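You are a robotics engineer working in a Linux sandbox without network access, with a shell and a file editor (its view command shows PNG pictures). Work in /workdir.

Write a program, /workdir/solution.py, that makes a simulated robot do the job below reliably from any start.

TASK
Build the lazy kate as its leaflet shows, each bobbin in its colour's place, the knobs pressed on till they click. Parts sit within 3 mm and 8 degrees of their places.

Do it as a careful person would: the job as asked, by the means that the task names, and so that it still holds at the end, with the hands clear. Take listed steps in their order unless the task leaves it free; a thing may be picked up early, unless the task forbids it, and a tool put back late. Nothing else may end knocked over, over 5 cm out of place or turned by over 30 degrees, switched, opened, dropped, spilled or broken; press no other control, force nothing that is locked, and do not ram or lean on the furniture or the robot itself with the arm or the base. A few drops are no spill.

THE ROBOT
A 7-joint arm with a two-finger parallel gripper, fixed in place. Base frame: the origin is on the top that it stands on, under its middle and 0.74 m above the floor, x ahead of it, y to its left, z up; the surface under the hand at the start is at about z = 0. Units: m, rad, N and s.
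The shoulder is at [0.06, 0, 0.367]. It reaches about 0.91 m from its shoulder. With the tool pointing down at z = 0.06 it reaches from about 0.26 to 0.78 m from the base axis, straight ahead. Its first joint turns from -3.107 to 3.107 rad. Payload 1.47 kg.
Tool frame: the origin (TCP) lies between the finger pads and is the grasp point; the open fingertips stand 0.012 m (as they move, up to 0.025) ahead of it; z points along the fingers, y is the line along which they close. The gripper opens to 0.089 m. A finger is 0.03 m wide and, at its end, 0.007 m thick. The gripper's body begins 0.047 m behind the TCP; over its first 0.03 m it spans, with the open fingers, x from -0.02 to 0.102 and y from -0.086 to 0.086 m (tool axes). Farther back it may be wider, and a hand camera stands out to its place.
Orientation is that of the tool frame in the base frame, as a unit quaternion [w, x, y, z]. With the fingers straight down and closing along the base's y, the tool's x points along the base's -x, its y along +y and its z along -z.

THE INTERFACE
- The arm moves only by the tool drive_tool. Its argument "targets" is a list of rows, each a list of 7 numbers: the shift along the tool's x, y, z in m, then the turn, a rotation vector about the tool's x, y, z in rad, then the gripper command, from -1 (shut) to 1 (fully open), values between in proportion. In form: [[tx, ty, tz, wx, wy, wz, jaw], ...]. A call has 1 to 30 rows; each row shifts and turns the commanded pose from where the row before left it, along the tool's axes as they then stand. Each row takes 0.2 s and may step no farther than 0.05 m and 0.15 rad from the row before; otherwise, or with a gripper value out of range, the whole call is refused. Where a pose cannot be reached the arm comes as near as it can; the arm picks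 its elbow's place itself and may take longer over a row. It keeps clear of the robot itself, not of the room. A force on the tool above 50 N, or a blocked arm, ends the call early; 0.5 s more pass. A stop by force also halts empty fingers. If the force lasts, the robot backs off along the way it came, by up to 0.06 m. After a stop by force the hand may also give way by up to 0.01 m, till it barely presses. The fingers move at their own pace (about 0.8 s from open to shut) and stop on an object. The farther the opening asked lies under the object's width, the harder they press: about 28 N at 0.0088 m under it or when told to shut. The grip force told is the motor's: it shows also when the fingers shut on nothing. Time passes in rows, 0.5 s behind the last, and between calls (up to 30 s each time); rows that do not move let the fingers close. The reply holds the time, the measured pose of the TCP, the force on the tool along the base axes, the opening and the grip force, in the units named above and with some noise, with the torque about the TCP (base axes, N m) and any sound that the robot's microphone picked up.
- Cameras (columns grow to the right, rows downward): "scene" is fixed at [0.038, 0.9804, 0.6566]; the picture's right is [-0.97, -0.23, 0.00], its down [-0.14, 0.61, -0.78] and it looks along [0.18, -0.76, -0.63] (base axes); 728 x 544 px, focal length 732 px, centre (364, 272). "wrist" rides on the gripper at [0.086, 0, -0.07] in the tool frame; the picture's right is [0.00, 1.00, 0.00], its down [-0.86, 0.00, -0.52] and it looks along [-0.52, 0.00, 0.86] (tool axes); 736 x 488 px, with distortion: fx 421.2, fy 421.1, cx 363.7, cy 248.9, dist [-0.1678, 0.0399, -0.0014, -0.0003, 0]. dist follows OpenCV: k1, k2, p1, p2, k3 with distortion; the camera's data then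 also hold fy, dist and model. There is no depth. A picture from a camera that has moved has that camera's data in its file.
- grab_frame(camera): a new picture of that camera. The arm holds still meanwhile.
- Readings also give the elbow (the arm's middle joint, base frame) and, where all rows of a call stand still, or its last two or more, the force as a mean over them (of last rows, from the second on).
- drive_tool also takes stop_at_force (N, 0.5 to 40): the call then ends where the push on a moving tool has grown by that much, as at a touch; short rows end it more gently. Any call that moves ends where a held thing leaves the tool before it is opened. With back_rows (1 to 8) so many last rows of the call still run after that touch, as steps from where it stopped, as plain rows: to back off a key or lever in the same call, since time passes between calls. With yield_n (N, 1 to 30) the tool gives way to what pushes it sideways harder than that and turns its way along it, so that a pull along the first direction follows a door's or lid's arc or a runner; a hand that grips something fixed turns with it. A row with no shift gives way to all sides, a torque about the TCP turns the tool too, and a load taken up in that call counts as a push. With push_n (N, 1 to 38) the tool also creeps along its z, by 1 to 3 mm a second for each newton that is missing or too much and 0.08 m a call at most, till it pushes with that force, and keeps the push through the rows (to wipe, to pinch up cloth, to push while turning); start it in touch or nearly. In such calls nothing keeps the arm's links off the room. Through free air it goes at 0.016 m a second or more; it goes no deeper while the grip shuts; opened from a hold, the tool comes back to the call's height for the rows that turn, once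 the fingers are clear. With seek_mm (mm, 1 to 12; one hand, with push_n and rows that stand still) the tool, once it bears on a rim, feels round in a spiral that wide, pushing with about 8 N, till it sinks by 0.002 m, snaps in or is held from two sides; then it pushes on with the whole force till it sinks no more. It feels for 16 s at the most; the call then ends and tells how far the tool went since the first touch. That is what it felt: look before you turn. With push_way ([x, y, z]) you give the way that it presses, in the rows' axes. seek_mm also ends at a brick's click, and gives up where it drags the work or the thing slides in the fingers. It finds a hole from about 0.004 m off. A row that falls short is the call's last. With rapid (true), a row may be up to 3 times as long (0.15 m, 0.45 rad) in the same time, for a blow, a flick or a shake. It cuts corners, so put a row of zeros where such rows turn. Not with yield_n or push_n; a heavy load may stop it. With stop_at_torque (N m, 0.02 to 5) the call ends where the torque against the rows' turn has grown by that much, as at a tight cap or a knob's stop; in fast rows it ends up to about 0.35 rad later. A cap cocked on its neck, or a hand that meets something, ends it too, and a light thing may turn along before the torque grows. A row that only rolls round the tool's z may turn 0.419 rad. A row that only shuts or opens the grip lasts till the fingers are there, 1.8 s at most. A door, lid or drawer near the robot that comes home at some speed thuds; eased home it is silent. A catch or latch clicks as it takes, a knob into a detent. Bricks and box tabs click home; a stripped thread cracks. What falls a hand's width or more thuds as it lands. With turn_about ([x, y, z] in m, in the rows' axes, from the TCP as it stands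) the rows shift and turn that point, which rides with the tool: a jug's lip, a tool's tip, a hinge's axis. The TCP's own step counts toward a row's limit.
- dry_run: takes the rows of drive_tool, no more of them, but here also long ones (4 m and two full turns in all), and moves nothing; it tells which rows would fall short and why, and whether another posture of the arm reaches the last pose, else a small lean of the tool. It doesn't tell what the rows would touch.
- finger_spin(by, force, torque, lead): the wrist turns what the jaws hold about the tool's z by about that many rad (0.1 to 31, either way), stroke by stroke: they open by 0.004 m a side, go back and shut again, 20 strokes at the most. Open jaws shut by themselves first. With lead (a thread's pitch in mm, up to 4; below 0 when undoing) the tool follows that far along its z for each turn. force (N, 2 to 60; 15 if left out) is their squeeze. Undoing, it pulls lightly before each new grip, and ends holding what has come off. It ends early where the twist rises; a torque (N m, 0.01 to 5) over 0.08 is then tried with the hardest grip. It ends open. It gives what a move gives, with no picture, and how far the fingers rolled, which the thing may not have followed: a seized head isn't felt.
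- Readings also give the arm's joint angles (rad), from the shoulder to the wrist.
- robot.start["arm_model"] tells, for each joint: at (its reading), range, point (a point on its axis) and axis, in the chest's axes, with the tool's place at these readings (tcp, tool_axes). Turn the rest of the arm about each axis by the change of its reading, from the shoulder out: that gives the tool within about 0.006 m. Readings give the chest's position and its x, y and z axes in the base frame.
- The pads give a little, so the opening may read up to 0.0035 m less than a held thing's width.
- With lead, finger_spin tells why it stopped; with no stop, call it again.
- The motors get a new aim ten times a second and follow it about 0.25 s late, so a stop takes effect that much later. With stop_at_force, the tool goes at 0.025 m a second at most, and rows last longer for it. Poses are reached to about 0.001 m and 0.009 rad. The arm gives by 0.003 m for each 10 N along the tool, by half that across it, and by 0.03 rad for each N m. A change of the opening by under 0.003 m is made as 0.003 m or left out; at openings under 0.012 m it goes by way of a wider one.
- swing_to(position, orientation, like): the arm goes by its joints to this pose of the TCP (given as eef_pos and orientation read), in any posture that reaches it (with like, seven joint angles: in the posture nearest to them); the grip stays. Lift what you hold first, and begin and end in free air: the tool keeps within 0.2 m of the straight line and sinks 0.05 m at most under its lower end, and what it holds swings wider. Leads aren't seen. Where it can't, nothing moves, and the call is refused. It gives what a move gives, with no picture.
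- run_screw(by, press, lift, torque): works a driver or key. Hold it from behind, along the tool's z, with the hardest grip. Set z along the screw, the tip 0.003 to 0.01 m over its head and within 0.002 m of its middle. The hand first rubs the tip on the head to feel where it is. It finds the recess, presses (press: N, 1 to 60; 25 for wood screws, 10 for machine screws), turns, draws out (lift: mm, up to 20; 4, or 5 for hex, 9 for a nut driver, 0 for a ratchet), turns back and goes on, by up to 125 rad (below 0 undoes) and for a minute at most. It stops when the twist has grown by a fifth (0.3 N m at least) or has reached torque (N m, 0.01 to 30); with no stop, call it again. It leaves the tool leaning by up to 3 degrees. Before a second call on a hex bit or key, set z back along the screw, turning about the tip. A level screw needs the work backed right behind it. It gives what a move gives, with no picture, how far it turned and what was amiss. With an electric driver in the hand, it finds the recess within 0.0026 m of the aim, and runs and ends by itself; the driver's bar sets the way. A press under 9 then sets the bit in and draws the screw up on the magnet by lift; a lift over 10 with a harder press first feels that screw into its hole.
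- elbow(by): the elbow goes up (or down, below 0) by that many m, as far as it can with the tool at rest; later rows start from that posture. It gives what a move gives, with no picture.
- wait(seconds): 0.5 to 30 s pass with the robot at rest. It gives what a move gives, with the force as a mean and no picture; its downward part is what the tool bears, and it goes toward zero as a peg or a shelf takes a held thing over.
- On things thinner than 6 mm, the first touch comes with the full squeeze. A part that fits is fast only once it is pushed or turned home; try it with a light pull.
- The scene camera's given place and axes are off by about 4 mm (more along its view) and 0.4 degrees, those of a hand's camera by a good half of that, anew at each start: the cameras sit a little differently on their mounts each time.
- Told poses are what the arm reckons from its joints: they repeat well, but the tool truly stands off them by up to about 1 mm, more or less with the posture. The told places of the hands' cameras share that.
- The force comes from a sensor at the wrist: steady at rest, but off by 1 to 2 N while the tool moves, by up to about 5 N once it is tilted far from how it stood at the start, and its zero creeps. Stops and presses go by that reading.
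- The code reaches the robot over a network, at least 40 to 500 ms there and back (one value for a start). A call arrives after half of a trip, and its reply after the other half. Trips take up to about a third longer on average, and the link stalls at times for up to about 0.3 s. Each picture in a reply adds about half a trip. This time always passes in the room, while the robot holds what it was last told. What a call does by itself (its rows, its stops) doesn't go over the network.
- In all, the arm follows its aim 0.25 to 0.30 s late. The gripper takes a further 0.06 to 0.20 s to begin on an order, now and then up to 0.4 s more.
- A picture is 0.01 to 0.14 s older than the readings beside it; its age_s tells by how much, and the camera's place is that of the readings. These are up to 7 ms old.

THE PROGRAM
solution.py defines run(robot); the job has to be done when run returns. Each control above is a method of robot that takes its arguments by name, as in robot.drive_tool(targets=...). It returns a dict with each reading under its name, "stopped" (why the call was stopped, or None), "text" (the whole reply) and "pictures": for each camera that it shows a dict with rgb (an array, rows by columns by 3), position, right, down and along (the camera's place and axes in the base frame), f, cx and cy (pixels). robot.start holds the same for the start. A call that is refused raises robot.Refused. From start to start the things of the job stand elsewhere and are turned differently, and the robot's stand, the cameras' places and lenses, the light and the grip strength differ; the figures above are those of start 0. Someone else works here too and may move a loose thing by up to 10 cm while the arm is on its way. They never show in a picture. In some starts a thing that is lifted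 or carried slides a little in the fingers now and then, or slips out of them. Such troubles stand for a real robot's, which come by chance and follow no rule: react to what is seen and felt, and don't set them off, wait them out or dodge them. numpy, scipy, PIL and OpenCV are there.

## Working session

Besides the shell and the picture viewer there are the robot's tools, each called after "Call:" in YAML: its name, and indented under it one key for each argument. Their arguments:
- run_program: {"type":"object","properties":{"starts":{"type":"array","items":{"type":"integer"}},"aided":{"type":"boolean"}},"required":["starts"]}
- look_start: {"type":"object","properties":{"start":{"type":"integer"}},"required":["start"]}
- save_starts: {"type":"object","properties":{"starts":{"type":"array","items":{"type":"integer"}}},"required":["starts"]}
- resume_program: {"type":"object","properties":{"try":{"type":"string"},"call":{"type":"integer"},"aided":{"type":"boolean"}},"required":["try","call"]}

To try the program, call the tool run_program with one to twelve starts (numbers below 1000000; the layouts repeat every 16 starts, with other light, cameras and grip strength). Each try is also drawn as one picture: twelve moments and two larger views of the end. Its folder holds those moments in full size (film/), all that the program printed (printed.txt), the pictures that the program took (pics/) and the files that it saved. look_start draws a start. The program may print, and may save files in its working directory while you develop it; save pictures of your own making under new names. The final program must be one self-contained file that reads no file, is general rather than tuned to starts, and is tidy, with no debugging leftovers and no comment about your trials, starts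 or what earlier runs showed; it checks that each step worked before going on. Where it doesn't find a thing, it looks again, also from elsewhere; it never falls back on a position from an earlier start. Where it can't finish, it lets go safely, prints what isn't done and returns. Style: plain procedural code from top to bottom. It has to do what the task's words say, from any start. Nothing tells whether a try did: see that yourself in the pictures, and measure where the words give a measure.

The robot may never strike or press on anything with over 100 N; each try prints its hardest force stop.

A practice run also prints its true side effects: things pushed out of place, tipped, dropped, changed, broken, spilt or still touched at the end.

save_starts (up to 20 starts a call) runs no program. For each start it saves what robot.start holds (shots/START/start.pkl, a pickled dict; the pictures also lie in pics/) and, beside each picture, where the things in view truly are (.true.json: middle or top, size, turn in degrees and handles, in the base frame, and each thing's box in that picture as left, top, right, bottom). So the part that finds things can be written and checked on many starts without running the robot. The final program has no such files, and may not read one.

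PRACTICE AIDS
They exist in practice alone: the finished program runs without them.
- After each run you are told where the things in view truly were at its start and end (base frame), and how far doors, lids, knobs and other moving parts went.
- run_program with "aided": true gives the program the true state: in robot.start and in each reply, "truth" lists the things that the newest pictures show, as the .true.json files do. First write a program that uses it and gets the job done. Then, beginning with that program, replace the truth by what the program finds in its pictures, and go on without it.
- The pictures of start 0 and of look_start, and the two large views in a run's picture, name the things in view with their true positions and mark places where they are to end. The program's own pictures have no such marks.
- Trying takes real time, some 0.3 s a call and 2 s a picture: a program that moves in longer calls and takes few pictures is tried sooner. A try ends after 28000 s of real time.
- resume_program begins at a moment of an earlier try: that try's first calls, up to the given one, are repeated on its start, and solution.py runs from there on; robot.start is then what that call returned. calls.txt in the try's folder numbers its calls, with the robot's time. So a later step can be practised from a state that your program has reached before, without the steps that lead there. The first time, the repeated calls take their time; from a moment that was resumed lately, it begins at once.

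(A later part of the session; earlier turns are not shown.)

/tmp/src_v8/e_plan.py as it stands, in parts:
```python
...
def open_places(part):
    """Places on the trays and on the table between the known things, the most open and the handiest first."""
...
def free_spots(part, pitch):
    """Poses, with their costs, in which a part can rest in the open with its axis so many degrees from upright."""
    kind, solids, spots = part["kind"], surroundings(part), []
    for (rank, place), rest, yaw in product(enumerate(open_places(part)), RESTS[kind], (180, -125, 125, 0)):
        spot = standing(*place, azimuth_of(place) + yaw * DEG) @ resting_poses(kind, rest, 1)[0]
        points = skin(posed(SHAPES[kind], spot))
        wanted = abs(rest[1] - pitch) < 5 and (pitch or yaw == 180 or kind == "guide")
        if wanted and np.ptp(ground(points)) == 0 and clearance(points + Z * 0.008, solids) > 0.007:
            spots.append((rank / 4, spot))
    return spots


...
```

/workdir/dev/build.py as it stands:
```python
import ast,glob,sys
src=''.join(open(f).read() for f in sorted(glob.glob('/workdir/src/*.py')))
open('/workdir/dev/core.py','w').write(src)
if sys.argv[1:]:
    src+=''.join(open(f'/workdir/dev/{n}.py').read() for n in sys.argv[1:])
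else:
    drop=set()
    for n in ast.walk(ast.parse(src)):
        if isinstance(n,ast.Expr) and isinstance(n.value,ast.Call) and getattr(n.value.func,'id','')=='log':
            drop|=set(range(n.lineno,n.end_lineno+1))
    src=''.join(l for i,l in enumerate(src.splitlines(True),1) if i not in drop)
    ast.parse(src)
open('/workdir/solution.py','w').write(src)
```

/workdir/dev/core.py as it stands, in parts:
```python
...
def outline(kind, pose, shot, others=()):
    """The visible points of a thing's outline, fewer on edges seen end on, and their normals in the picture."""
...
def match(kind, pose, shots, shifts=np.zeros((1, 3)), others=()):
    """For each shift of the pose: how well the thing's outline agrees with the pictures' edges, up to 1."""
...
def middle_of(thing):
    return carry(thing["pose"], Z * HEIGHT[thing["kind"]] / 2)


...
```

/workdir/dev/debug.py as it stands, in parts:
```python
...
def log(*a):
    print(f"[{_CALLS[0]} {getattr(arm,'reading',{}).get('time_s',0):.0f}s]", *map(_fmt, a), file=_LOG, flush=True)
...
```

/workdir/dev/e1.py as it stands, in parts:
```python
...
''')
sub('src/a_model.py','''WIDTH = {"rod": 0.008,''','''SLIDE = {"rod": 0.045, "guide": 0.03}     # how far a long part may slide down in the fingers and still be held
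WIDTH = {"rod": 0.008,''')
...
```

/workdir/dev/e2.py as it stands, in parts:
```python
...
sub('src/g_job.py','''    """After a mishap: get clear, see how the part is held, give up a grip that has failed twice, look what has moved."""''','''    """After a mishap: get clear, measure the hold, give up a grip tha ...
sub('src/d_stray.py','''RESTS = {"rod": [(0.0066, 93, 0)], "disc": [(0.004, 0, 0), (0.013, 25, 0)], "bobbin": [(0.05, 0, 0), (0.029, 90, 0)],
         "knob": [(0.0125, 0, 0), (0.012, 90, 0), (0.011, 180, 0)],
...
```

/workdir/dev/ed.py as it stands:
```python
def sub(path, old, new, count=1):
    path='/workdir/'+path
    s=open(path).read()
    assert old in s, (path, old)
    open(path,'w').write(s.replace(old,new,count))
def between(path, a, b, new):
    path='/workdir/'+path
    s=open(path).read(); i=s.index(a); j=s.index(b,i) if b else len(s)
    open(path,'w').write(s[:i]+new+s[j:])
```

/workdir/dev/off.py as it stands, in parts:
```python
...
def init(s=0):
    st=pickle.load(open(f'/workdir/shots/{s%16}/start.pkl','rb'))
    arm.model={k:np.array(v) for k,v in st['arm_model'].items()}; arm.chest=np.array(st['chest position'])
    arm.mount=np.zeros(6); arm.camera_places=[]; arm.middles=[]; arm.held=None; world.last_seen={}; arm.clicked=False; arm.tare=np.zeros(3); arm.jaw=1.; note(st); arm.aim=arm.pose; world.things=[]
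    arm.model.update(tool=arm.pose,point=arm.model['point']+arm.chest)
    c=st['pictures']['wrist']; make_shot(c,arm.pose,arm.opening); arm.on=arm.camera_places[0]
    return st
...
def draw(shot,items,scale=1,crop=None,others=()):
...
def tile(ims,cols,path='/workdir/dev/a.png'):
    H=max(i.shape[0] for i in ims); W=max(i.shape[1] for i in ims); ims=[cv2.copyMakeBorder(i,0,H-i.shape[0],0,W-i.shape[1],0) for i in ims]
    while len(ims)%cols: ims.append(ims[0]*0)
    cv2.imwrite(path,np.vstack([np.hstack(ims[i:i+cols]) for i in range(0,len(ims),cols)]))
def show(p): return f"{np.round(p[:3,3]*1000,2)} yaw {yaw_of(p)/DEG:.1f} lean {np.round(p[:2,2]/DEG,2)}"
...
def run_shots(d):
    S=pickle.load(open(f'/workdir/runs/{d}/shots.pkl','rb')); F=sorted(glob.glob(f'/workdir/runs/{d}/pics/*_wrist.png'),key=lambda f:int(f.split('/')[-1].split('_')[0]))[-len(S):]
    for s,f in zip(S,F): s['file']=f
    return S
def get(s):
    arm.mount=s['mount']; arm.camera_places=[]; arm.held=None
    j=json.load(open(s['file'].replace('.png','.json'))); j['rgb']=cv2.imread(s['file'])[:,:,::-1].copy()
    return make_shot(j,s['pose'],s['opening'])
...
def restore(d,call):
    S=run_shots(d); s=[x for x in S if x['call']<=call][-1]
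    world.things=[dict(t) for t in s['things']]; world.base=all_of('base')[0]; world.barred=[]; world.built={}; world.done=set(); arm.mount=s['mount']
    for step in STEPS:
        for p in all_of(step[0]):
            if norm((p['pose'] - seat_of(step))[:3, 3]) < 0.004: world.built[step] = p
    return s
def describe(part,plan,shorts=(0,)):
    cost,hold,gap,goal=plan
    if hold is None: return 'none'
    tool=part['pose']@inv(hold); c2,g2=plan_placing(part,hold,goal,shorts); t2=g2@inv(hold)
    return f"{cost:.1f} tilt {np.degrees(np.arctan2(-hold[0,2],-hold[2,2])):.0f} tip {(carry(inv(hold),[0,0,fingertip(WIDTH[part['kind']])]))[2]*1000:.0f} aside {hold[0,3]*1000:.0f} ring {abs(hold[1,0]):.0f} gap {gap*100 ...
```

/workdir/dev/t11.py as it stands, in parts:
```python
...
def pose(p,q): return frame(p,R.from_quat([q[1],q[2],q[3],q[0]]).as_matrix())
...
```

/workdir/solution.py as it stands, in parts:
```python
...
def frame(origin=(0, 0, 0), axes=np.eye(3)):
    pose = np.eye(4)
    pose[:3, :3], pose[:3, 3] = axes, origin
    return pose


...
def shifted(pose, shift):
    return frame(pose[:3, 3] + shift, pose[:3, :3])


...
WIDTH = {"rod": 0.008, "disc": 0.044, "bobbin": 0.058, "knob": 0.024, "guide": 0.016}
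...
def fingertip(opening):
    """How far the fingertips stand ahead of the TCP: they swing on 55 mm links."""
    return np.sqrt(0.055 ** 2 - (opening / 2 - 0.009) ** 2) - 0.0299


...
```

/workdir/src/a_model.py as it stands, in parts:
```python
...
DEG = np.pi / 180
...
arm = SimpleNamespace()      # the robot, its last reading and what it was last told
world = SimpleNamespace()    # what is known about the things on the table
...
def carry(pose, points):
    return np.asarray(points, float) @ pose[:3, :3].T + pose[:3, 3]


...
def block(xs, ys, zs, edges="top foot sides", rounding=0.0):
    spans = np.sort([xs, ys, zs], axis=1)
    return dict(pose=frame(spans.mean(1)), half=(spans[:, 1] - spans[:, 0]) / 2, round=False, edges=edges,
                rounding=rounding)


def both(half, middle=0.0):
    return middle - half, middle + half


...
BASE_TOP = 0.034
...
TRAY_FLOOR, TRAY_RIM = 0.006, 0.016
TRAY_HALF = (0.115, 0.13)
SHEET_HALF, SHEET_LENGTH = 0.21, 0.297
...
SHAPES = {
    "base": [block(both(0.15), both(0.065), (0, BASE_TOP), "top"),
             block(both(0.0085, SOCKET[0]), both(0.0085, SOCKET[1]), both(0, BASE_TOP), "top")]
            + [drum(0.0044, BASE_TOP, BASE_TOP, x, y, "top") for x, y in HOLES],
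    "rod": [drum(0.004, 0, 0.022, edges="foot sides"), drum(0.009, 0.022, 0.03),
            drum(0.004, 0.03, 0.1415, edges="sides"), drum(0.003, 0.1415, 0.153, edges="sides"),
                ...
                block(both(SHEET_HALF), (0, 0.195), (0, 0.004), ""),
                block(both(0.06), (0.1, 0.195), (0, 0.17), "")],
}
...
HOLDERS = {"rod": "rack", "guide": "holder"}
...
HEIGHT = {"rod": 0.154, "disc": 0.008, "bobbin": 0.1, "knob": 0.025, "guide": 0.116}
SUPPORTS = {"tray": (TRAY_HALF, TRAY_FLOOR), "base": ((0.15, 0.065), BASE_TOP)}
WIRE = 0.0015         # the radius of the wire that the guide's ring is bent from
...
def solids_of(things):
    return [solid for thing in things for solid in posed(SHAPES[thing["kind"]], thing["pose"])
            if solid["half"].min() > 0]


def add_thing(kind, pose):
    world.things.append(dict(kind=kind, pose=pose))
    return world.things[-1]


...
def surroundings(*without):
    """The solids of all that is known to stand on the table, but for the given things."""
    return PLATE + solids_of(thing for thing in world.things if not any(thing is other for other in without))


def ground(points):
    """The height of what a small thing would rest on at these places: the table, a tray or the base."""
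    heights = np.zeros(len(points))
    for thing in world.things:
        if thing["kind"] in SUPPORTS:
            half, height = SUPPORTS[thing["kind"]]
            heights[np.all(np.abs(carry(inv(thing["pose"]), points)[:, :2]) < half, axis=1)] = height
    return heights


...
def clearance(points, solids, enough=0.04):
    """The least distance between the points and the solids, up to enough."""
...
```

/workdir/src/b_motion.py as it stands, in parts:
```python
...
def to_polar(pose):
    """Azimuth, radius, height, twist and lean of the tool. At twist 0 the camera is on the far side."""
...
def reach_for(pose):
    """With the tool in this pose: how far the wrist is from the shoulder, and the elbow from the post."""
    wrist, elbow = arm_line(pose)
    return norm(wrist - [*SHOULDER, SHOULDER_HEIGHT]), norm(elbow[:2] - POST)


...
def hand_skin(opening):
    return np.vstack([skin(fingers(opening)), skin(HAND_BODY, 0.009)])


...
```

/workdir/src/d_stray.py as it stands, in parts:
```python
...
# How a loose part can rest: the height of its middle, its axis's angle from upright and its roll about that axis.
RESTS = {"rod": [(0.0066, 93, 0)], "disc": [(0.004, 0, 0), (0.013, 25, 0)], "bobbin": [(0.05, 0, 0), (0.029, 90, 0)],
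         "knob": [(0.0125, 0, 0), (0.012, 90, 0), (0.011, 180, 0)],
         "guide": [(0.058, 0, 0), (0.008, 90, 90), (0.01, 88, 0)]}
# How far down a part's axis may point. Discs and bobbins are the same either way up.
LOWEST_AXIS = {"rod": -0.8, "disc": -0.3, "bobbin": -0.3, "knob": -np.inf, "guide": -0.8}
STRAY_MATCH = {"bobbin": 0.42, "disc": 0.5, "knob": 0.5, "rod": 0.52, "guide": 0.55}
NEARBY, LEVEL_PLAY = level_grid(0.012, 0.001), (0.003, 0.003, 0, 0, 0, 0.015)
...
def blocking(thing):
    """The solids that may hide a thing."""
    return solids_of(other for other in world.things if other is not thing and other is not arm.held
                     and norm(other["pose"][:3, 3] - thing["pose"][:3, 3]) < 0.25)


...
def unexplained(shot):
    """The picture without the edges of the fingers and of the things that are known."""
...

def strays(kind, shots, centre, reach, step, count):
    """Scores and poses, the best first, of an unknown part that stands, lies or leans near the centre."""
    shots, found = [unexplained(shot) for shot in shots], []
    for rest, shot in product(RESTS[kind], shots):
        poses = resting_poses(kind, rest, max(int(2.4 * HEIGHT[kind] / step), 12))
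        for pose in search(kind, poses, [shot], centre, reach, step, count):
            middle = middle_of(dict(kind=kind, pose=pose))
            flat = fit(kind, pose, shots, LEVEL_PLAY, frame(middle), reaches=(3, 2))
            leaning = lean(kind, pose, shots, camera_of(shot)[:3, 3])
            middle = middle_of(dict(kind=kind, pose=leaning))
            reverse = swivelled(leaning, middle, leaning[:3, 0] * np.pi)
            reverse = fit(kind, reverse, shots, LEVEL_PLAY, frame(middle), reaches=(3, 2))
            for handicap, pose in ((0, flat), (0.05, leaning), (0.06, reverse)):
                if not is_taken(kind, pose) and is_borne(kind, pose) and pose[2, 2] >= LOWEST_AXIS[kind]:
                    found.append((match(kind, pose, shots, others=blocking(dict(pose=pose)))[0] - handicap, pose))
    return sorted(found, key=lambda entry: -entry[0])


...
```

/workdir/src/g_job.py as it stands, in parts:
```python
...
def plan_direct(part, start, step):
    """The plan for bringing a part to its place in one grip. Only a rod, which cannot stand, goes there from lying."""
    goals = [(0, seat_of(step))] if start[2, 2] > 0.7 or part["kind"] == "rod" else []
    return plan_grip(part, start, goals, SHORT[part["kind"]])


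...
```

```bash
cd /workdir/dev; cat > e3.py <<'E'
from ed import *
between('src/d_stray.py','RESTS = {','# How far down','''RESTS = {"rod": [(0.0066, 93, 0), (0.077, 0, 0), (0.055, 0, 0)], "disc": [(0.004, 0, 0), (0.013, 25, 0)],
         "bobbin": [(0.05, 0, 0), (0.029, 90, 0)], "knob": [(0.0125, 0, 0), (0.012, 90, 0), (0.011, 180, 0)],
         "guide": [(0.058, 0, 0), (0.008, 90, 90), (0.01, 88, 0)]}
''')
sub('src/e_plan.py','''    kind, solids, spots = part["kind"], surroundings(part), []
    for (rank, place), rest, yaw in product(enumerate(open_places(part)), RESTS[kind], (180, -125, 125, 0)):
''','''    kind, solids, spots = part["kind"], surroundings(part), []
    rests = [rest for rest in RESTS[kind] if abs(rest[1] - pitch) < 5 and (pitch or kind != "rod")]
    yaws = (180, -125, 125, 0) if pitch or kind == "guide" else (180,)
    for (rank, place), rest, yaw in product(enumerate(open_places(part)), rests, yaws):
''')
sub('src/e_plan.py','''        wanted = abs(rest[1] - pitch) < 5 and (pitch or yaw == 180 or kind == "guide")
        if wanted and np.ptp''','''        if np.ptp''')
sub('src/a_model.py','''SUPPORTS = {"tray": (TRAY_HALF, TRAY_FLOOR), "base": ((0.15, 0.065), BASE_TOP)}''','''SUPPORTS = {"tray": (TRAY_HALF, TRAY_FLOOR), "base": ((0.15, 0.065), BASE_TOP), "rack": ((0.09, 0.016), 0.032)}''')
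sub('src/a_model.py','''the table, a tray or the base."""''','''the table, a tray, the rack or the base."""''')
sub('src/d_stray.py','''def strays(kind''','''def likelihood(kind, pose, shots):
    """A part's match, less what it still has a length further on either way, as it has on any long edge."""
    here, *beyond = match(kind, pose, shots, np.outer((0, -1, 1), pose[:3, 2] * HEIGHT[kind]), blocking(dict(pose=pose)))
    return here - max(min(beyond), 0)


def strays(kind''')
sub('src/d_stray.py','''found.append((match(kind, pose, shots, others=blocking(dict(pose=pose)))[0] - handicap, pose))''','''found.append((likelihood(kind, pose, shots) - handicap, pose))''')
E
python3 e3.py; python3 build.py debug; cat > t42.py <<'E'
from off import *
import re,sys
from multiprocessing import Pool
core.log=lambda *a: None
def job(a):
    d,call,kind,place,old=a
    init(int(d.split('start')[1])); S=[s for s in run_shots(d) if s['call']<=call][-3:]
    restore(d,call); shots=[get(s) for s in S]; t=time.time()
    f=strays(kind,shots,np.array(place)/1000,0.02,0.0016,1)
    T=[(t_['centre'],t_['tilt']) for s in S for t_ in (s['truth'] or []) if t_['name'].endswith(kind)]
    if not f: return f'{d} {call} none'
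    m=middle_of(dict(kind=kind,pose=f[0][1])); dist=min([norm(m-c) for c,_ in T],default=9)
    u=[unexplained(s) for s in shots]; p=f[0][1]
    raw=match(kind,p,u,np.outer((0,-1,1,-.5,.5),p[:3,2]*HEIGHT[kind]),blocking(dict(pose=p)))
    return f"{d} {call} {kind} old {old} new {f[0][0]:.2f} tilt {np.degrees(np.arccos(min(p[2,2],1))):.0f} off {dist*1000:.0f} raw {np.round(raw,2)} {time.time()-t:.0f}s"
jobs=[]
for d in sorted(glob.glob('/workdir/runs/033_*')):
    for l in open(d+'/log.txt'):
        m=re.match(r'\[(\d+) \d+s\] stray (\w+) \S+ (\[.*?\]) \[([\d.]*)',l)
        if m and (not m[4] or float(m[4])>0.36): jobs.append((d.split('/')[-1],int(m[1]),m[2],json.loads(m[3]),m[4]))
print(len(jobs))
with Pool(2) as p:
    for r in p.imap(job,jobs): print(r,flush=True)
E
OMP_NUM_THREADS=1 OPENBLAS_NUM_THREADS=1 timeout 570 python3 t42.py
```

```text
32
033_start200 132 rod old 0.67 new 0.67 tilt 93 off 2 raw [0.68 0.02 0.01 0.26 0.17] 45s
033_start201 129 rod old 0.78 new 0.78 tilt 93 off 3 raw [ 0.78 -0.08 -0.01  0.23  0.18] 44s
033_start201 255 rod old 0.60 new 0.61 tilt 80 off 3 raw [ 0.66 -0.02  0.    0.15  0.08] 39s
033_start202 128 rod old 0.39 new 0.27 tilt 0 off 315 raw [ 0.27  0.16 -0.09  0.27  0.19] 38s
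033_start202 173 rod old 0.47 new 0.37 tilt 93 off 425 raw [0.38 0.01 0.2  0.22 0.23] 42s
033_start202 179 rod old 0.39 new 0.15 tilt 0 off 250 raw [ 0.15 -0.1  -0.01 -0.07  0.05] 41s
033_start202 185 rod old 0.45 new 0.20 tilt 93 off 294 raw [0.43 0.23 0.36 0.44 0.36] 35s
033_start202 191 rod old 0.45 new 0.22 tilt 93 off 270 raw [0.44 0.22 0.3  0.34 0.35] 35s
033_start202 241 rod old 0.40 new 0.38 tilt 93 off 407 raw [0.4  0.02 0.17 0.23 0.21] 29s
033_start202 247 rod old 0.40 new 0.40 tilt 90 off 467 raw [ 0.45  0.44 -0.07  0.38  0.22] 30s
033_start203 147 rod old 0.59 new 0.58 tilt 90 off 2 raw [0.63 0.05 0.   0.17 0.11] 32s
033_start204 102 rod old 0.80 new 0.80 tilt 93 off 2 raw [ 0.8  -0.01 -0.02  0.24  0.2 ] 34s
033_start205 113 rod old 0.64 new 0.65 tilt 109 off 2 raw [ 0.7  -0.05  0.01  0.24  0.15] 35s
033_start205 208 rod old 0.71 new 0.71 tilt 93 off 1 raw [ 0.71 -0.07 -0.    0.23  0.12] 35s
033_start206 152 rod old 0.72 new 0.71 tilt 93 off 2 raw [ 0.71 -0.    0.    0.21  0.15] 36s
033_start206 240 rod old 0.70 new 0.70 tilt 93 off 2 raw [ 0.7   0.02 -0.05  0.23  0.14] 37s
033_start209 152 rod old 0.67 new 0.67 tilt 93 off 2 raw [ 0.67  0.13 -0.02  0.23  0.13] 26s
033_start210 126 rod old 0.73 new 0.74 tilt 93 off 2 raw [ 0.74 -0.04 -0.01  0.25  0.15] 29s
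033_start211 113 rod old 0.49 new 0.48 tilt 100 off 2 raw [ 0.53 -0.02 -0.03  0.13  0.1 ] 35s
033_start211 153 rod old  new 0.19 tilt 0 off 160 raw [ 0.19  0.14 -0.09 -0.1   0.01] 14s
033_start211 185 rod old 0.39 new 0.17 tilt 93 off 292 raw [0.39 0.22 0.26 0.44 0.33] 42s
033_start211 191 rod old 0.42 new 0.13 tilt 93 off 244 raw [0.3  0.17 0.36 0.15 0.4 ] 43s
033_start211 197 rod old 0.44 new 0.25 tilt 93 off 324 raw [0.41 0.15 0.26 0.32 0.4 ] 42s
033_start211 203 rod old 0.44 new 0.25 tilt 93 off 237 raw [0.39 0.41 0.13 0.41 0.17] 42s
033_start211 242 rod old 0.38 new 0.13 tilt 10 off 218 raw [ 0.18  0.13 -0.02  0.12  0.09] 41s
033_start211 254 rod old 0.37 new 0.25 tilt 93 off 309 raw [0.34 0.09 0.26 0.29 0.38] 42s
033_start211 266 rod old 0.45 new 0.21 tilt 93 off 303 raw [0.42 0.21 0.23 0.32 0.39] 43s
033_start211 272 rod old 0.44 new 0.23 tilt 93 off 336 raw [0.36 0.14 0.18 0.22 0.26] 43s
033_start211 278 rod old 0.40 new 0.21 tilt 93 off 289 raw [0.38 0.17 0.39 0.35 0.39] 43s
```

```bash
cd /workdir/dev; cat > e4.py <<'E'
from ed import *
between('src/d_stray.py','def likelihood','def strays(','''def likelihood(kind, pose, shots):
    """A part's match; for a long part, less what it matches a length further on, as it does on any straight edge."""
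    shifts = np.outer((0, -1, 1), pose[:3, 2] * HEIGHT[kind])
    here, *beyond = match(kind, pose, shots, shifts, blocking(dict(pose=pose)))
    return here - max(np.mean(beyond), 0) * (kind in HOLDERS)


''')
sub('src/d_stray.py','"rod": 0.52, "guide": 0.55}','"rod": 0.42, "guide": 0.52}')
E
python3 e4.py; python3 build.py debug; cat > t43.py <<'E'
from off import *
core.log=lambda *a: None
d='033_start202'; init(202); A=run_shots(d); print([s['call'] for s in A if 85<s['call']<110])
S=[s for s in A if 91<s['call']<=98][-3:]
restore(d,S[-1]['call']); shots=[get(s) for s in S]; t=time.time()
f=strays('rod',shots,np.array([.4,-.26,0]),0.22,0.003,2)
for sc,p in f[:8]: print(round(sc,2),np.round(middle_of(dict(kind='rod',pose=p))*1000),round(np.degrees(np.arccos(min(p[2,2],1)))))
print(time.time()-t)
S=[s for s in A if 85<s['call']<=91][-3:]; shots=[get(s) for s in S]
f=strays('rod',shots,middle_of(dict(kind='rod',pose=f[0][1])),0.02,0.0016,1)
for sc,p in f[:5]: print(round(sc,2),np.round(middle_of(dict(kind='rod',pose=p))*1000),round(np.degrees(np.arccos(min(p[2,2],1)))))
part=add_thing('rod',f[0][1]); t=time.time(); print(describe(part,plan_direct(part,part['pose'],('rod',0))),time.time()-t)
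E
python3 t43.py
```

```text
[87, 89, 91, 93, 95, 97, 99, 101, 103, 105, 107, 109]
0.4 [ 384. -284.  109.] 0
0.39 [ 384. -284.  109.] 0
0.39 [ 384. -284.  109.] 0
0.37 [ 384. -284.  108.] 0
0.37 [ 384. -284.  107.] 0
0.37 [ 384. -284.  107.] 0
0.37 [ 384. -284.  108.] 0
0.36 [ 384. -284.  107.] 0
124.72896695137024
0.5 [ 384. -284.  109.] 0
0.5 [ 384. -284.  109.] 0
0.5 [ 384. -284.  109.] 0
0.48 [ 384. -284.  108.] 0
0.48 [ 384. -284.  107.] 0
0.0 tilt -0 tip 100 aside 0 ring 1 gap 9 | take tw 4 reach [0.357 0.333] rc 0.0 | put 0.0 tw -4 reach [0.194 0.225] rc 0.0 at [0.308 0.105 0.012] 0.05788278579711914
```

```bash
cd /workdir/dev; python3 - <<'E'
from ed import *
between('src/d_stray.py','RESTS = {','# How far down','''RESTS = {"rod": [(0.0066, 93, 0), (0.077, 0, 0)], "disc": [(0.004, 0, 0), (0.013, 25, 0)],
         "bobbin": [(0.05, 0, 0), (0.029, 90, 0)], "knob": [(0.0125, 0, 0), (0.012, 90, 0), (0.011, 180, 0)],
         "guide": [(0.058, 0, 0), (0.008, 90, 90), (0.01, 88, 0)]}
''')
E
python3 build.py debug; sed -n 143,158p ../runs/033_start211/calls.txt | tr '\n' ';'; cat > t44.py <<'E'
from off import *
core.log=lambda *a: None
d='033_start211'; init(211); A=run_shots(d); ims=[]
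restore(d,153)
for t in world.things:
    if t['kind'] in ('leaflet','base','tray'): print(t['kind'],show(t['pose']))
for s in A:
    if 146<=s['call']<=156:
        sh=get(s); P=to_polar(s['pose']); pts=carry(s['pose'],hand_skin(s['opening']))
        print(s['call'],np.round(s['pose'][:3,3],3),np.round(s['pose'][:3,2],2),np.round(P[3:]/DEG),'clear',[(t['kind'],round(clearance(pts,solids_of([t]),.2),3)) for t in world.things if clearance(pts,solids_of([t]),.2)<.08],np.round(reach_for(s['pose']),3))
        ims.append(cv2.resize(draw(sh,[(t['kind'],t['pose']) for t in world.things if t['kind'] in('leaflet','base')]),None,fx=.7,fy=.7))
tile(ims,2)
E
python3 t44.py
```

```text
143 496.6 s grab_frame;144 498.9 s swing_to;145 500.6 s swing_to;146 503.7 s swing_to;147 503.9 s grab_frame;148 506.4 s swing_to;149 507.9 s swing_to;150 509.8 s swing_to;151 511.1 s swing_to;152 512.3 s drive_tool;153 512.4 s grab_frame;154 523.0 s drive_tool;155 525.3 s swing_to;156 527.1 s drive_tool;157 527.3 s grab_frame;158 529.5 s swing_to;base [276.82 199.88   0.  ] yaw -91.2 lean [0. 0.]
leaflet [449.96 209.52   0.  ] yaw -90.0 lean [0. 0.]
tray [292.86 521.45   0.  ] yaw 92.2 lean [0. 0.]
tray [ 280.94 -109.07    0.  ] yaw 76.7 lean [0. 0.]
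147 [0.46  0.069 0.143] [ 0.63  0.11 -0.77] [ 0. -0. 40.] clear [('leaflet', np.float64(0.032)), ('rod', np.float64(0.066))] [0.206 0.329]
153 [ 0.593 -0.012  0.28 ] [-0.33  0.48 -0.82] [ 55.  -0. -35.] clear [('leaflet', np.float64(0.002))] [0.576 0.428]
```

View /workdir/dev/a.png

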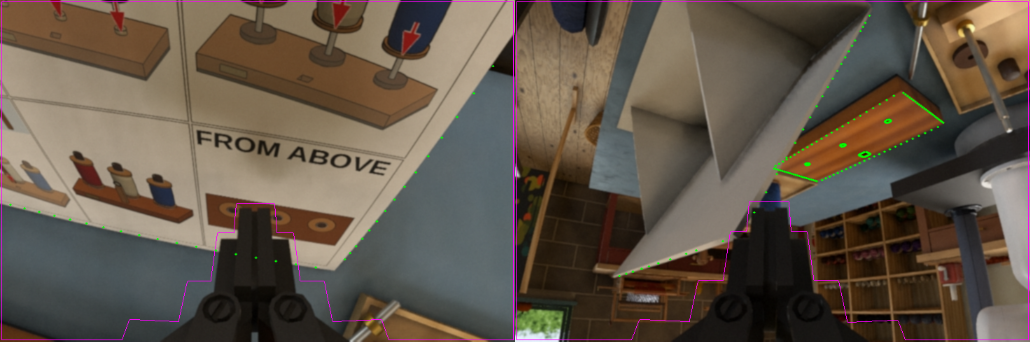

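```bash
cd /workdir/dev; python3 - <<'E'
from ed import *
sub('src/a_model.py','''                block(both(0.06), (0.1, 0.195), (0, 0.17), "")],''','''                block(both(SHEET_HALF), (0.1, 0.195), (0, 0.17), ""),          # its props and the room under it
                block(both(SHEET_HALF), (0.135, 0.15), (0, 0.23), "")],''')
E
python3 build.py debug; cat > t45.py <<'E'
from off import *
core.log=lambda *a: None
# leaflet match in the survey pictures with the new model
for d in ['033_start%d'%s for s in (200,201,202,203,204,205,206,207,209,210,211,213)]:
    init(int(d[9:])); A=run_shots(d)
    i=[k for k,s in enumerate(A) if any(t['kind']=='leaflet' for t in s['things'])][0]
    pose=[t for t in A[i]['things'] if t['kind']=='leaflet'][0]['pose']
    shots=[get(s) for s in A[i-4:i]]; arm.mount=A[i]['mount']
    new=SHAPES['leaflet']; a=match('leaflet',pose,shots)[0]; n=sum(len(outline('leaflet',pose,s)[0]) for s in shots)
    SHAPES['leaflet']=new[:2]; b=match('leaflet',pose,shots)[0]; m=sum(len(outline('leaflet',pose,s)[0]) for s in shots); SHAPES['leaflet']=new
    print(d,round(a,3),n,round(b,3),m)
E
python3 t45.py
```

```text
033_start200 0.947 384 0.947 384
033_start201 0.955 384 0.955 384
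033_start202 0.906 384 0.906 384
033_start203 0.925 384 0.925 384
033_start204 0.948 384 0.948 384
033_start205 0.962 384 0.962 384
033_start206 0.985 384 0.985 384
033_start207 0.977 384 0.977 384
033_start209 0.937 384 0.937 384
033_start210 0.904 384 0.904 384
033_start211 0.945 384 0.945 384
033_start213 0.985 384 0.985 384
```

```bash
cd /workdir/dev; cat > slider.py <<'E'


_KINDS = ()
_take0 = take; _settle0 = settle; _SL = dict(d=0, n=0)
def settle(goal, point=np.zeros(3)):
    _settle0(shifted(goal, Z * _SL['d']) if not arm.held else goal, point)
def take(part, hold, gap):
    tip = carry(inv(hold), Z * fingertip(WIDTH['rod']))[2]
    up = part['kind'] == 'rod' and part['pose'][2, 2] > .9 and _SL['n'] < 3
    _SL['d'] = min((0.042, 0.025, 0.036)[_SL['n']], 0.146 - tip) if up else 0
    _SL['n'] += up
    try: _take0(part, hold, gap)
    finally: d, _SL['d'] = _SL['d'], 0
    log('SLIDER', d * 1000, 'true hold', arm.hold[:3, 3] * 1000)
    arm.hold = arm.hold @ frame(Z * d)
E
cd ..; python3 dev/build.py debug slider x_rods; python3 -c "import ast;ast.parse(open('solution.py').read())"
```

```text
(no output)
```

Call:
run_program:
  starts: [200,201,203,204,206,208]
  aided: true

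```text
start 200: the program ran to its end; ended at 602 s after 270 calls; force stops 0; side effects: none; picture: runs/034_start200/film.png
truly, at the start (base frame, m): kate base middle [0.282, 0.112, 0.017], turned -88.0 degrees; bobbin rod middle [0.382, -0.12, 0.087], turned -90.0 degrees; leather brake disc middle [0.302, -0.118, 0.01], turned -90.0 degrees; plying bobbin middle [0.319, 0.424, 0.056], turned -168.0 degrees; bobbin rod middle [0.382, -0.19, 0.087], turned -90.0 degrees; leather brake disc middle [0.302, -0.19, 0.01], turned -90.0 degrees; plying bobbin middle [0.223, 0.484, 0.056], turned -156.0 degrees; bobbin rod middle [0.382, -0.26, 0.087], turned -90.0 degrees; leather brake disc middle [0.302, -0.262, 0.01], turned -90.0 degrees; plying bobbin middle [0.207, 0.394, 0.056], turned -89.0 degrees; yarn guide middle [0.35, 0.509, 0.068], turned -89.0 degrees; rod knob middle [0.227, -0.125, 0.019], turned -90.0 degrees; rod knob middle [0.2, -0.207, 0.019], turned 52.0 degrees; rod knob middle [0.25, -0.259, 0.019], turned 82.0 degrees; lazy kate leaflet middle [0.539, 0.158, 0.133], turned -92.0 degrees; lazy kate tray middle [0.276, 0.446, 0.015], turned -89.0 degrees
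truly, at the end (base frame, m): kate base middle [0.282, 0.112, 0.017], turned -88.0 degrees; bobbin rod middle [0.301, 0.113, 0.089], turned -43.0 degrees; leather brake disc middle [0.326, -0.151, 0.01], turned -100.0 degrees; plying bobbin middle [0.319, 0.424, 0.056], turned -168.0 degrees; bobbin rod middle [0.297, 0.208, 0.089], turned -11.0 degrees; leather brake disc middle [0.302, -0.19, 0.01], turned -90.0 degrees; plying bobbin middle [0.223, 0.484, 0.056], turned -156.0 degrees; bobbin rod middle [0.304, 0.018, 0.089], turned -57.0 degrees; leather brake disc middle [0.302, -0.262, 0.01], turned -90.0 degrees; plying bobbin middle [0.207, 0.394, 0.056], turned -89.0 degrees; yarn guide middle [0.35, 0.509, 0.068], turned -89.0 degrees; rod knob middle [0.227, -0.126, 0.019], turned -90.0 degrees; rod knob middle [0.2, -0.208, 0.019], turned 52.0 degrees; rod knob middle [0.25, -0.26, 0.019], turned 83.0 degrees; lazy kate leaflet middle [0.539, 0.158, 0.133], turned -92.0 degrees; lazy kate tray middle [0.302, -0.191, 0.016], turned -90.0 degrees
Trouble: a rod is not in its place.
RODS DONE

start 201: the program ran to its end; ended at 376 s after 165 calls; force stops 0; side effects: none; picture: runs/034_start201/film.png
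truly, at the start (base frame, m): kate base middle [0.426, 0.027, 0.017], turned -139.0 degrees; bobbin rod middle [0.321, -0.218, 0.087], turned -139.0 degrees; leather brake disc middle [0.27, -0.156, 0.01], turned -139.0 degrees; plying bobbin middle [0.598, 0.156, 0.056], turned 55.0 degrees; bobbin rod middle [0.268, -0.264, 0.087], turned -139.0 degrees; leather brake disc middle [0.211, -0.189, 0.01], turned -18.0 degrees; plying bobbin middle [0.661, 0.275, 0.056], turned 139.0 degrees; bobbin rod middle [0.215, -0.31, 0.087], turned -139.0 degrees; leather brake disc middle [0.181, -0.272, 0.01], turned -116.0 degrees; plying bobbin middle [0.549, 0.25, 0.056], turned -136.0 degrees; yarn guide middle [0.73, 0.224, 0.068], turned -136.0 degrees; rod knob middle [0.148, -0.144, 0.019], turned -175.0 degrees; rod knob middle [0.081, -0.244, 0.013], turned 118.0 degrees; rod knob middle [0.079, -0.18, 0.019], turned -6.0 degrees; lazy kate leaflet middle [0.638, -0.114, 0.133], turned -136.0 degrees; lazy kate tray middle [0.216, -0.203, 0.016], turned -139.0 degrees
truly, at the end (base frame, m): kate base middle [0.426, 0.027, 0.017], turned -139.0 degrees; bobbin rod middle [0.438, 0.013, 0.089], turned -109.0 degrees; leather brake disc middle [0.27, -0.156, 0.01], turned -139.0 degrees; plying bobbin middle [0.598, 0.156, 0.056], turned 55.0 degrees; bobbin rod middle [0.367, -0.05, 0.089], turned -94.0 degrees; leather brake disc middle [0.211, -0.189, 0.01], turned -18.0 degrees; plying bobbin middle [0.661, 0.275, 0.056], turned 139.0 degrees; bobbin rod middle [0.51, 0.076, 0.089], turned -66.0 degrees; leather brake disc middle [0.181, -0.272, 0.01], turned -116.0 degrees; plying bobbin middle [0.549, 0.25, 0.056], turned -136.0 degrees; yarn guide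 middle [0.73, 0.224, 0.068], turned -136.0 degrees; rod knob middle [0.148, -0.144, 0.019], turned -175.0 degrees; rod knob middle [0.081, -0.244, 0.013], turned 118.0 degrees; rod knob middle [0.079, -0.18, 0.019], turned -6.0 degrees; lazy kate leaflet middle [0.638, -0.114, 0.133], turned -136.0 degrees; lazy kate tray middle [0.216, -0.203, 0.016], turned -139.0 degrees
RODS DONE

start 203: the program ran to its end; ended at 392 s after 176 calls; force stops 0; side effects: none; picture: runs/034_start203/film.png
truly, at the start (base frame, m): kate base middle [0.3, -0.095, 0.017], turned -133.0 degrees; bobbin rod middle [0.179, -0.3, 0.087], turned -133.0 degrees; leather brake disc middle [0.122, -0.244, 0.01], turned -133.0 degrees; plying bobbin middle [0.589, 0.043, 0.056], turned 73.0 degrees; bobbin rod middle [0.132, -0.352, 0.087], turned -133.0 degrees; leather brake disc middle [0.079, -0.319, 0.01], turned 57.0 degrees; plying bobbin middle [0.551, 0.193, 0.056], turned 40.0 degrees; bobbin rod middle [0.084, -0.403, 0.087], turned -133.0 degrees; leather brake disc middle [0.024, -0.35, 0.01], turned -133.0 degrees; plying bobbin middle [0.489, 0.125, 0.056], turned -145.0 degrees; yarn guide middle [0.636, 0.103, 0.068], turned -135.0 degrees; rod knob middle [0.062, -0.198, 0.019], turned -133.0 degrees; rod knob middle [0.018, -0.246, 0.019], turned -133.0 degrees; rod knob middle [-0.025, -0.277, 0.019], turned -105.0 degrees; lazy kate leaflet middle [0.497, -0.274, 0.133], turned -135.0 degrees; lazy kate tray middle [0.073, -0.297, 0.016], turned -133.0 degrees
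truly, at the end (base frame, m): kate base middle [0.3, -0.095, 0.017], turned -133.0 degrees; bobbin rod middle [0.313, -0.107, 0.089], turned -87.0 degrees; leather brake disc middle [0.122, -0.244, 0.01], turned -133.0 degrees; plying bobbin middle [0.589, 0.043, 0.056], turned 73.0 degrees; bobbin rod middle [0.249, -0.177, 0.089], turned -72.0 degrees; leather brake disc middle [0.079, -0.319, 0.01], turned 57.0 degrees; plying bobbin middle [0.551, 0.193, 0.056], turned 40.0 degrees; bobbin rod middle [0.377, -0.037, 0.089], turned -58.0 degrees; leather brake disc middle [0.024, -0.35, 0.01], turned -133.0 degrees; plying bobbin middle [0.489, 0.125, 0.056], turned -145.0 degrees; yarn guide middle [0.636, 0.103, 0.068], turned -135.0 degrees; rod knob middle [0.062, -0.198, 0.019], turned -133.0 degrees; rod knob middle [0.018, -0.246, 0.019], turned -133.0 degrees; rod knob middle [-0.025, -0.277, 0.019], turned -105.0 degrees; lazy kate leaflet middle [0.497, -0.274, 0.133], turned -135.0 degrees; lazy kate tray middle [0.073, -0.297, 0.016], turned -133.0 degrees
Trouble: the arm did not get to where it was sent.
RODS DONE

start 204: the program ran to its end; ended at 604 s after 308 calls; force stops 0; side effects: none; picture: runs/034_start204/film.png
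truly, at the start (base frame, m): kate base middle [0.292, 0.313, 0.017], turned -95.0 degrees; bobbin rod middle [0.383, 0.077, 0.087], turned -89.0 degrees; leather brake disc middle [0.303, 0.078, 0.01], turned -89.0 degrees; plying bobbin middle [0.305, 0.554, 0.056], turned 56.0 degrees; bobbin rod middle [0.384, 0.007, 0.087], turned -89.0 degrees; leather brake disc middle [0.304, 0.006, 0.01], turned -89.0 degrees; plying bobbin middle [0.284, 0.664, 0.056], turned 167.0 degrees; bobbin rod middle [0.385, -0.063, 0.087], turned -89.0 degrees; leather brake disc middle [0.305, -0.066, 0.01], turned -89.0 degrees; plying bobbin middle [0.198, 0.655, 0.056], turned 93.0 degrees; yarn guide middle [0.367, 0.675, 0.068], turned -90.0 degrees; rod knob middle [0.244, 0.044, 0.019], turned 98.0 degrees; rod knob middle [0.24, 0.003, 0.019], turned 78.0 degrees; rod knob middle [0.209, -0.047, 0.019], turned 27.0 degrees; lazy kate leaflet middle [0.547, 0.31, 0.133], turned -90.0 degrees; lazy kate tray middle [0.304, 0.006, 0.016], turned -89.0 degrees
truly, at the end (base frame, m): kate base middle [0.292, 0.313, 0.017], turned -95.0 degrees; bobbin rod middle [0.301, 0.217, 0.089], turned -31.0 degrees; leather brake disc middle [0.303, 0.078, 0.01], turned -89.0 degrees; plying bobbin middle [0.306, 0.554, 0.056], turned 56.0 degrees; bobbin rod middle [0.31, 0.311, 0.089], turned -36.0 degrees; leather brake disc middle [0.304, 0.006, 0.01], turned -89.0 degrees; plying bobbin middle [0.284, 0.664, 0.056], turned 167.0 degrees; bobbin rod middle [0.319, 0.405, 0.089], turned -21.0 degrees; leather brake disc middle [0.305, -0.066, 0.01], turned -89.0 degrees; plying bobbin middle [0.198, 0.655, 0.056], turned 93.0 degrees; yarn guide middle [0.367, 0.676, 0.068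], turned -90.0 degrees; rod knob middle [0.244, 0.044, 0.019], turned 98.0 degrees; rod knob middle [0.24, 0.003, 0.019], turned 78.0 degrees; rod knob middle [0.209, -0.047, 0.019], turned 27.0 degrees; lazy kate leaflet middle [0.547, 0.31, 0.133], turned -90.0 degrees; lazy kate tray middle [0.304, 0.006, 0.016], turned -89.0 degrees
Trouble: a rod is not in its place.
RODS DONE

start 206: the program ran to its end; ended at 333 s after 143 calls; force stops 0; side effects: none; picture: runs/034_start206/film.png
truly, at the start (base frame, m): kate base middle [0.337, -0.047, 0.017], turned -125.0 degrees; bobbin rod middle [0.245, -0.292, 0.087], turned -135.0 degrees; leather brake disc middle [0.19, -0.234, 0.01], turned -135.0 degrees; plying bobbin middle [0.603, 0.142, 0.056], turned 16.0 degrees; bobbin rod middle [0.196, -0.342, 0.087], turned -135.0 degrees; leather brake disc middle [0.149, -0.295, 0.01], turned 64.0 degrees; plying bobbin middle [0.561, 0.283, 0.056], turned 160.0 degrees; bobbin rod middle [0.147, -0.391, 0.087], turned -135.0 degrees; leather brake disc middle [0.089, -0.336, 0.01], turned -135.0 degrees; plying bobbin middle [0.505, 0.199, 0.056], turned 126.0 degrees; yarn guide middle [0.675, 0.171, 0.068], turned -131.0 degrees; rod knob middle [0.132, -0.186, 0.019], turned -135.0 degrees; rod knob middle [0.003, -0.214, 0.013], turned -17.0 degrees; rod knob middle [0.073, -0.268, 0.019], turned 105.0 degrees; lazy kate tray middle [0.578, 0.174, 0.015], turned -131.0 degrees
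truly, at the end (base frame, m): kate base middle [0.337, -0.047, 0.017], turned -125.0 degrees; bobbin rod middle [0.406, 0.021, 0.089], turned -67.0 degrees; leather brake disc middle [0.19, -0.234, 0.01], turned -135.0 degrees; plying bobbin middle [0.603, 0.142, 0.056], turned 16.0 degrees; bobbin rod middle [0.297, -0.135, 0.089], turned -93.0 degrees; leather brake disc middle [0.149, -0.295, 0.01], turned 64.0 degrees; plying bobbin middle [0.561, 0.283, 0.056], turned 160.0 degrees; bobbin rod middle [0.351, -0.057, 0.089], turned -64.0 degrees; leather brake disc middle [0.089, -0.336, 0.01], turned -135.0 degrees; plying bobbin middle [0.505, 0.199, 0.056], turned 126.0 degrees; yarn guide middle [0.675, 0.171, 0.068], turned -131.0 degrees; rod knob middle [0.132, -0.186, 0.019], turned -135.0 degrees; rod knob middle [0.003, -0.214, 0.013], turned -17.0 degrees; rod knob middle [0.073, -0.268, 0.019], turned 105.0 degrees; lazy kate leaflet middle [0.545, -0.239, 0.133], turned -134.0 degrees; lazy kate tray middle [0.139, -0.285, 0.016], turned -135.0 degrees
RODS DONE

start 208: the program ran to its end; ended at 391 s after 162 calls; force stops 0; side effects: none; picture: runs/034_start208/film.png
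truly, at the start (base frame, m): kate base middle [0.273, 0.214, 0.017], turned -99.0 degrees; bobbin rod middle [0.383, -0.024, 0.087], turned -90.0 degrees; leather brake disc middle [0.286, -0.032, 0.01], turned 82.0 degrees; plying bobbin middle [0.374, 0.497, 0.056], turned 43.0 degrees; bobbin rod middle [0.383, -0.094, 0.087], turned -90.0 degrees; leather brake disc middle [0.223, -0.093, 0.01], turned -88.0 degrees; plying bobbin middle [0.192, 0.581, 0.056], turned -93.0 degrees; bobbin rod middle [0.383, -0.164, 0.087], turned -90.0 degrees; leather brake disc middle [0.303, -0.166, 0.01], turned -90.0 degrees; plying bobbin middle [0.188, 0.484, 0.056], turned -68.0 degrees; yarn guide middle [0.337, 0.609, 0.068], turned -78.0 degrees; rod knob middle [0.228, -0.029, 0.019], turned -90.0 degrees; rod knob middle [0.224, -0.155, 0.019], turned 70.0 degrees; rod knob middle [0.16, -0.213, 0.013], turned -91.0 degrees; lazy kate leaflet middle [0.554, 0.222, 0.133], turned -91.0 degrees
truly, at the end (base frame, m): kate base middle [0.273, 0.214, 0.017], turned -99.0 degrees; bobbin rod middle [0.275, 0.117, 0.089], turned -74.0 degrees; leather brake disc middle [0.286, -0.032, 0.01], turned 82.0 degrees; plying bobbin middle [0.374, 0.497, 0.056], turned 43.0 degrees; bobbin rod middle [0.305, 0.305, 0.089], turned -24.0 degrees; leather brake disc middle [0.223, -0.093, 0.01], turned -88.0 degrees; plying bobbin middle [0.192, 0.581, 0.056], turned -93.0 degrees; bobbin rod middle [0.29, 0.211, 0.089], turned -20.0 degrees; leather brake disc middle [0.303, -0.166, 0.01], turned -90.0 degrees; plying bobbin middle [0.188, 0.484, 0.056], turned -68.0 degrees; yarn guide middle [0.337, 0.609, 0.068], turned -78.0 degrees; rod knob middle [0.228, -0.029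, 0.019], turned -90.0 degrees; rod knob middle [0.224, -0.155, 0.019], turned 70.0 degrees; rod knob middle [0.16, -0.213, 0.013], turned -91.0 degrees; lazy kate tray middle [0.303, -0.094, 0.016], turned -90.0 degrees; lazy kate leaflet middle [0.554, 0.222, 0.133], turned -91.0 degrees
Trouble: a rod slipped out of the fingers.
RODS DONE
```

```bash
cd /workdir; for s in 200 204 203; do echo == $s; grep -E "SLIDER|hold|probe|down|TROUBLE|!|HUNT|stray" runs/034_start$s/log.txt | grep -v PUT | cut -c1-130 | head -28; done
```

```text
== 200
[54 144s]    holder [350.44, 510.19, 6.0] 91.02
[63 159s] SLIDER 42.00 true hold [-0.16, 0.0, 168.0]
[69 166s] hold 0.26 [ 2.8 -0.5  0.1] 0.0 0.77 [ 3.9 -0.5 36.3] -2.0
[74 178s] hold 0.74 [ 0.1 -0.4  0.1] -0.0 0.79 [-0.9 -0.5  5.6] 2.3
[80 194s] probe False [1.18, 1.66, -14.28] 3
[81 195s] down [1.48, 2.12, 7.48]
[93 213s] SLIDER 25.00 true hold [0.76, -0.44, 149.4]
[98 219s] hold 0.25 [-1.4  0.1 -0. ] -0.1 0.79 [ 0.1  0.2 28.2] 1.5
[103 230s] hold 0.76 [ 0.1 -0.1 -0.1] 0.0 0.77 [ 0.2 -0.  -1. ] -0.5
[109 246s] probe True [-1.31, -0.64, -17.53] 3
[110 248s] down [-0.71, -0.24, -3.13]
[121 266s] SLIDER 36.00 true hold [-0.42, -0.49, 161.7]
[126 271s] hold 0.23 [3.5 0.6 0.1] 0.1 0.63 [-85.5   0.3 -15.2] -32.2
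[130 283s] hold 0.53 [ 1.  -0.1  0.3] 0.1 0.57 [ 3.6  0.2 -2.2] 0.4
[136 300s] probe True [0.11, -0.98, -15.92] 3
[137 301s] down [0.4, -1.18, -11.83]
[147 316s] TROUBLE a rod is not in its place
[186 418s] stray disc 0.77 [326.33, -150.14, 10.0] [0.84/0 0.84/0 0.84/0 0.80/0 0.80/0 0.80/0]
[198 480s] stray rod 0.45 [347.3, -93.04, 18.75] [0.54/87 0.53/86 0.52/86 0.51/93 0.51/93 0.25/93]
[211 528s] SLIDER 0 true hold [105.9, -0.53, 104.21]
[219 542s] hold 0.66 [0.6 0.3 1.4] -0.3 0.85 [-6.1  0.4  9.4] -4.4
[223 548s] hold 0.81 [ 0.2  0.4 -0.2] 0.1 0.86 [-0.6  0.4  2. ] -0.9
[235 577s] probe False [-1.05, -0.1, 0.24] 3
[237 578s] hold 0.86 [-0.4  0.2  0.3] -0.2 0.87 [-1.   0.2  1.4] -1.3
[240 582s] probe False [0.02, -1.17, 0.24] 3
[242 583s] hold 0.86 [-0.1  0.   0.2] -0.1 0.87 [-0.7  0.   1.2] -1.3
[245 588s] probe False [0.1, 0.2, 0.17] 3
[247 589s] hold 0.86 [-0.2  0.   0.2] -0.1 0.87 [-0.7 -0.   1.2] -1.3
== 204
[51 134s]    holder [368.97, 676.05, 6.0] 90.24
[60 150s] SLIDER 42.00 true hold [1.22, 0.0, 166.49]
[65 156s] hold 0.20 [3.9 1.3 0.1] 0.2 0.65 [-100.     0.7    7.6] -40.0
[70 166s] hold 0.65 [1.6 1.  0.4] 0.2 0.65 [-2.7  1.2  0.5] -0.9
[76 182s] probe True [0.7, 2.09, -16.72] 3
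[77 184s] down [1.1, 2.39, -12.72]
[87 197s] TROUBLE a rod is not in its place
[121 294s] stray rod 0.54 [330.31, 442.65, 38.44] [0.65/90 0.63/90 0.62/90 0.49/93 0.47/93 0.47/93]
[129 338s] SLIDER 25.00 true hold [0.2, 0.97, 150.3]
[134 346s] hold 0.33 [3.4 0.4 0. ] -0.1 0.83 [-0.5  0.3 25.1] 0.2
[139 356s] hold 0.84 [-0.   0.2  0.1] 0.0 0.84 [-0.2  0.2  0.5] 0.1
[145 372s] probe True [-0.34, 0.63, -16.9] 3
[146 373s] down [0.06, 0.33, -0.3]
[158 395s] SLIDER 36.00 true hold [-0.87, 1.06, 161.4]
[163 400s] hold 0.32 [2.1 0.5 0.1] 0.1 0.78 [-0.4  1.2 35.3] -0.2
[168 411s] hold 0.78 [-0.1  1.3  0. ] -0.0 0.80 [-0.5  1.4  2.2] 0.7
[174 426s] probe True [-0.16, 0.36, -17.63] 3
[175 428s] down [1.46, 3.26, 0.38]
[189 451s] SLIDER 0 true hold [29.24, 1.14, 51.36]
[196 460s] hold 0.79 [-1.1 -0.1 -0.8] -0.0 0.85 [-3.9 -0.2  3.7] 1.5
[201 472s] probe False [0.35, 0.1, -1.41] 3
[203 473s] hold 0.61 [-0.3 -0.2 -0.2] -0.1 0.68 [-2.1 -0.2  3.9] 4.1
[206 478s] probe False [-0.83, 0.55, -1.33] 3
[208 479s] hold 0.62 [ 0.  -0.   0.3] -0.1 0.64 [-2.2 -0.   3.7] 0.2
[211 484s] probe False [-0.71, -1.13, -2.12] 3
[213 484s] hold 0.62 [-0.2  0.   0.2] -0.1 0.66 [-2.6 -0.1  4.5] 3.0
[216 489s] probe False [0.86, -0.43, -1.21] 3
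[218 490s] hold 0.61 [-0.1 -0.   0.2] -0.1 0.63 [-2.2 -0.   3.4] 0.3
== 203
[53 152s]    holder [637.6, 101.43, 6.0] 44.47
[63 173s] SLIDER 42.00 true hold [0.05, 0.0, 166.7]
[68 180s] hold 0.19 [0.8 0.8 0. ] -0.1 0.81 [-0.2  1.1 45.4] 1.5
[73 192s] hold 0.79 [-0.   0.9 -0.2] -0.1 0.79 [ 0.3  0.9 -1.4] -0.4
[79 209s] probe True [-0.65, -0.23, -17.79] 3
[80 211s] down [0.45, -0.03, -3.29]
[92 232s] SLIDER 25.00 true hold [-0.38, 0.9, 149.8]
[97 238s] hold 0.29 [ 3.1 -0.4  0.1] 0.2 0.81 [ 0.3  0.1 24. ] -0.2
[102 251s] hold 0.78 [ 0.1 -0.2 -0.2] 0.1 0.78 [ 0.2 -0.2 -0.2] 0.0
[108 268s] probe True [-0.43, 0.42, -17.48] 3
[109 270s] down [-0.1, 0.03, 0.72]
[119 288s] SLIDER 36.00 true hold [-0.1, 0.83, 161.9]
[126 298s] hold 0.28 [2.2 0.6 0. ] -0.0 0.78 [-0.2  1.2 35.4] 0.1
[127 298s]   ! drive_tool {'out of reach, approached as far as the arm can': "row 1 (row 1: the arm would meet the robot's body; s
[127 305s] TROUBLE the arm did not get to where it was sent
[128 305s]   ! drive_tool {'out of reach, approached as far as the arm can': "row 1 (row 1: the arm would meet the robot's body; s
[132 312s] hold 0.81 [ 0.2  1.  -0. ] 0.1 0.81 [0.2 1.  0. ] 0.1
[158 369s] hold 0.78 [-0.2  0.9  0.1] 0.0 0.78 [-0.3  0.9  0.4] 0.1
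[164 387s] probe True [0.31, 0.84, -17.66] 3
[165 388s] down [1.01, 0.34, 0.14]
```

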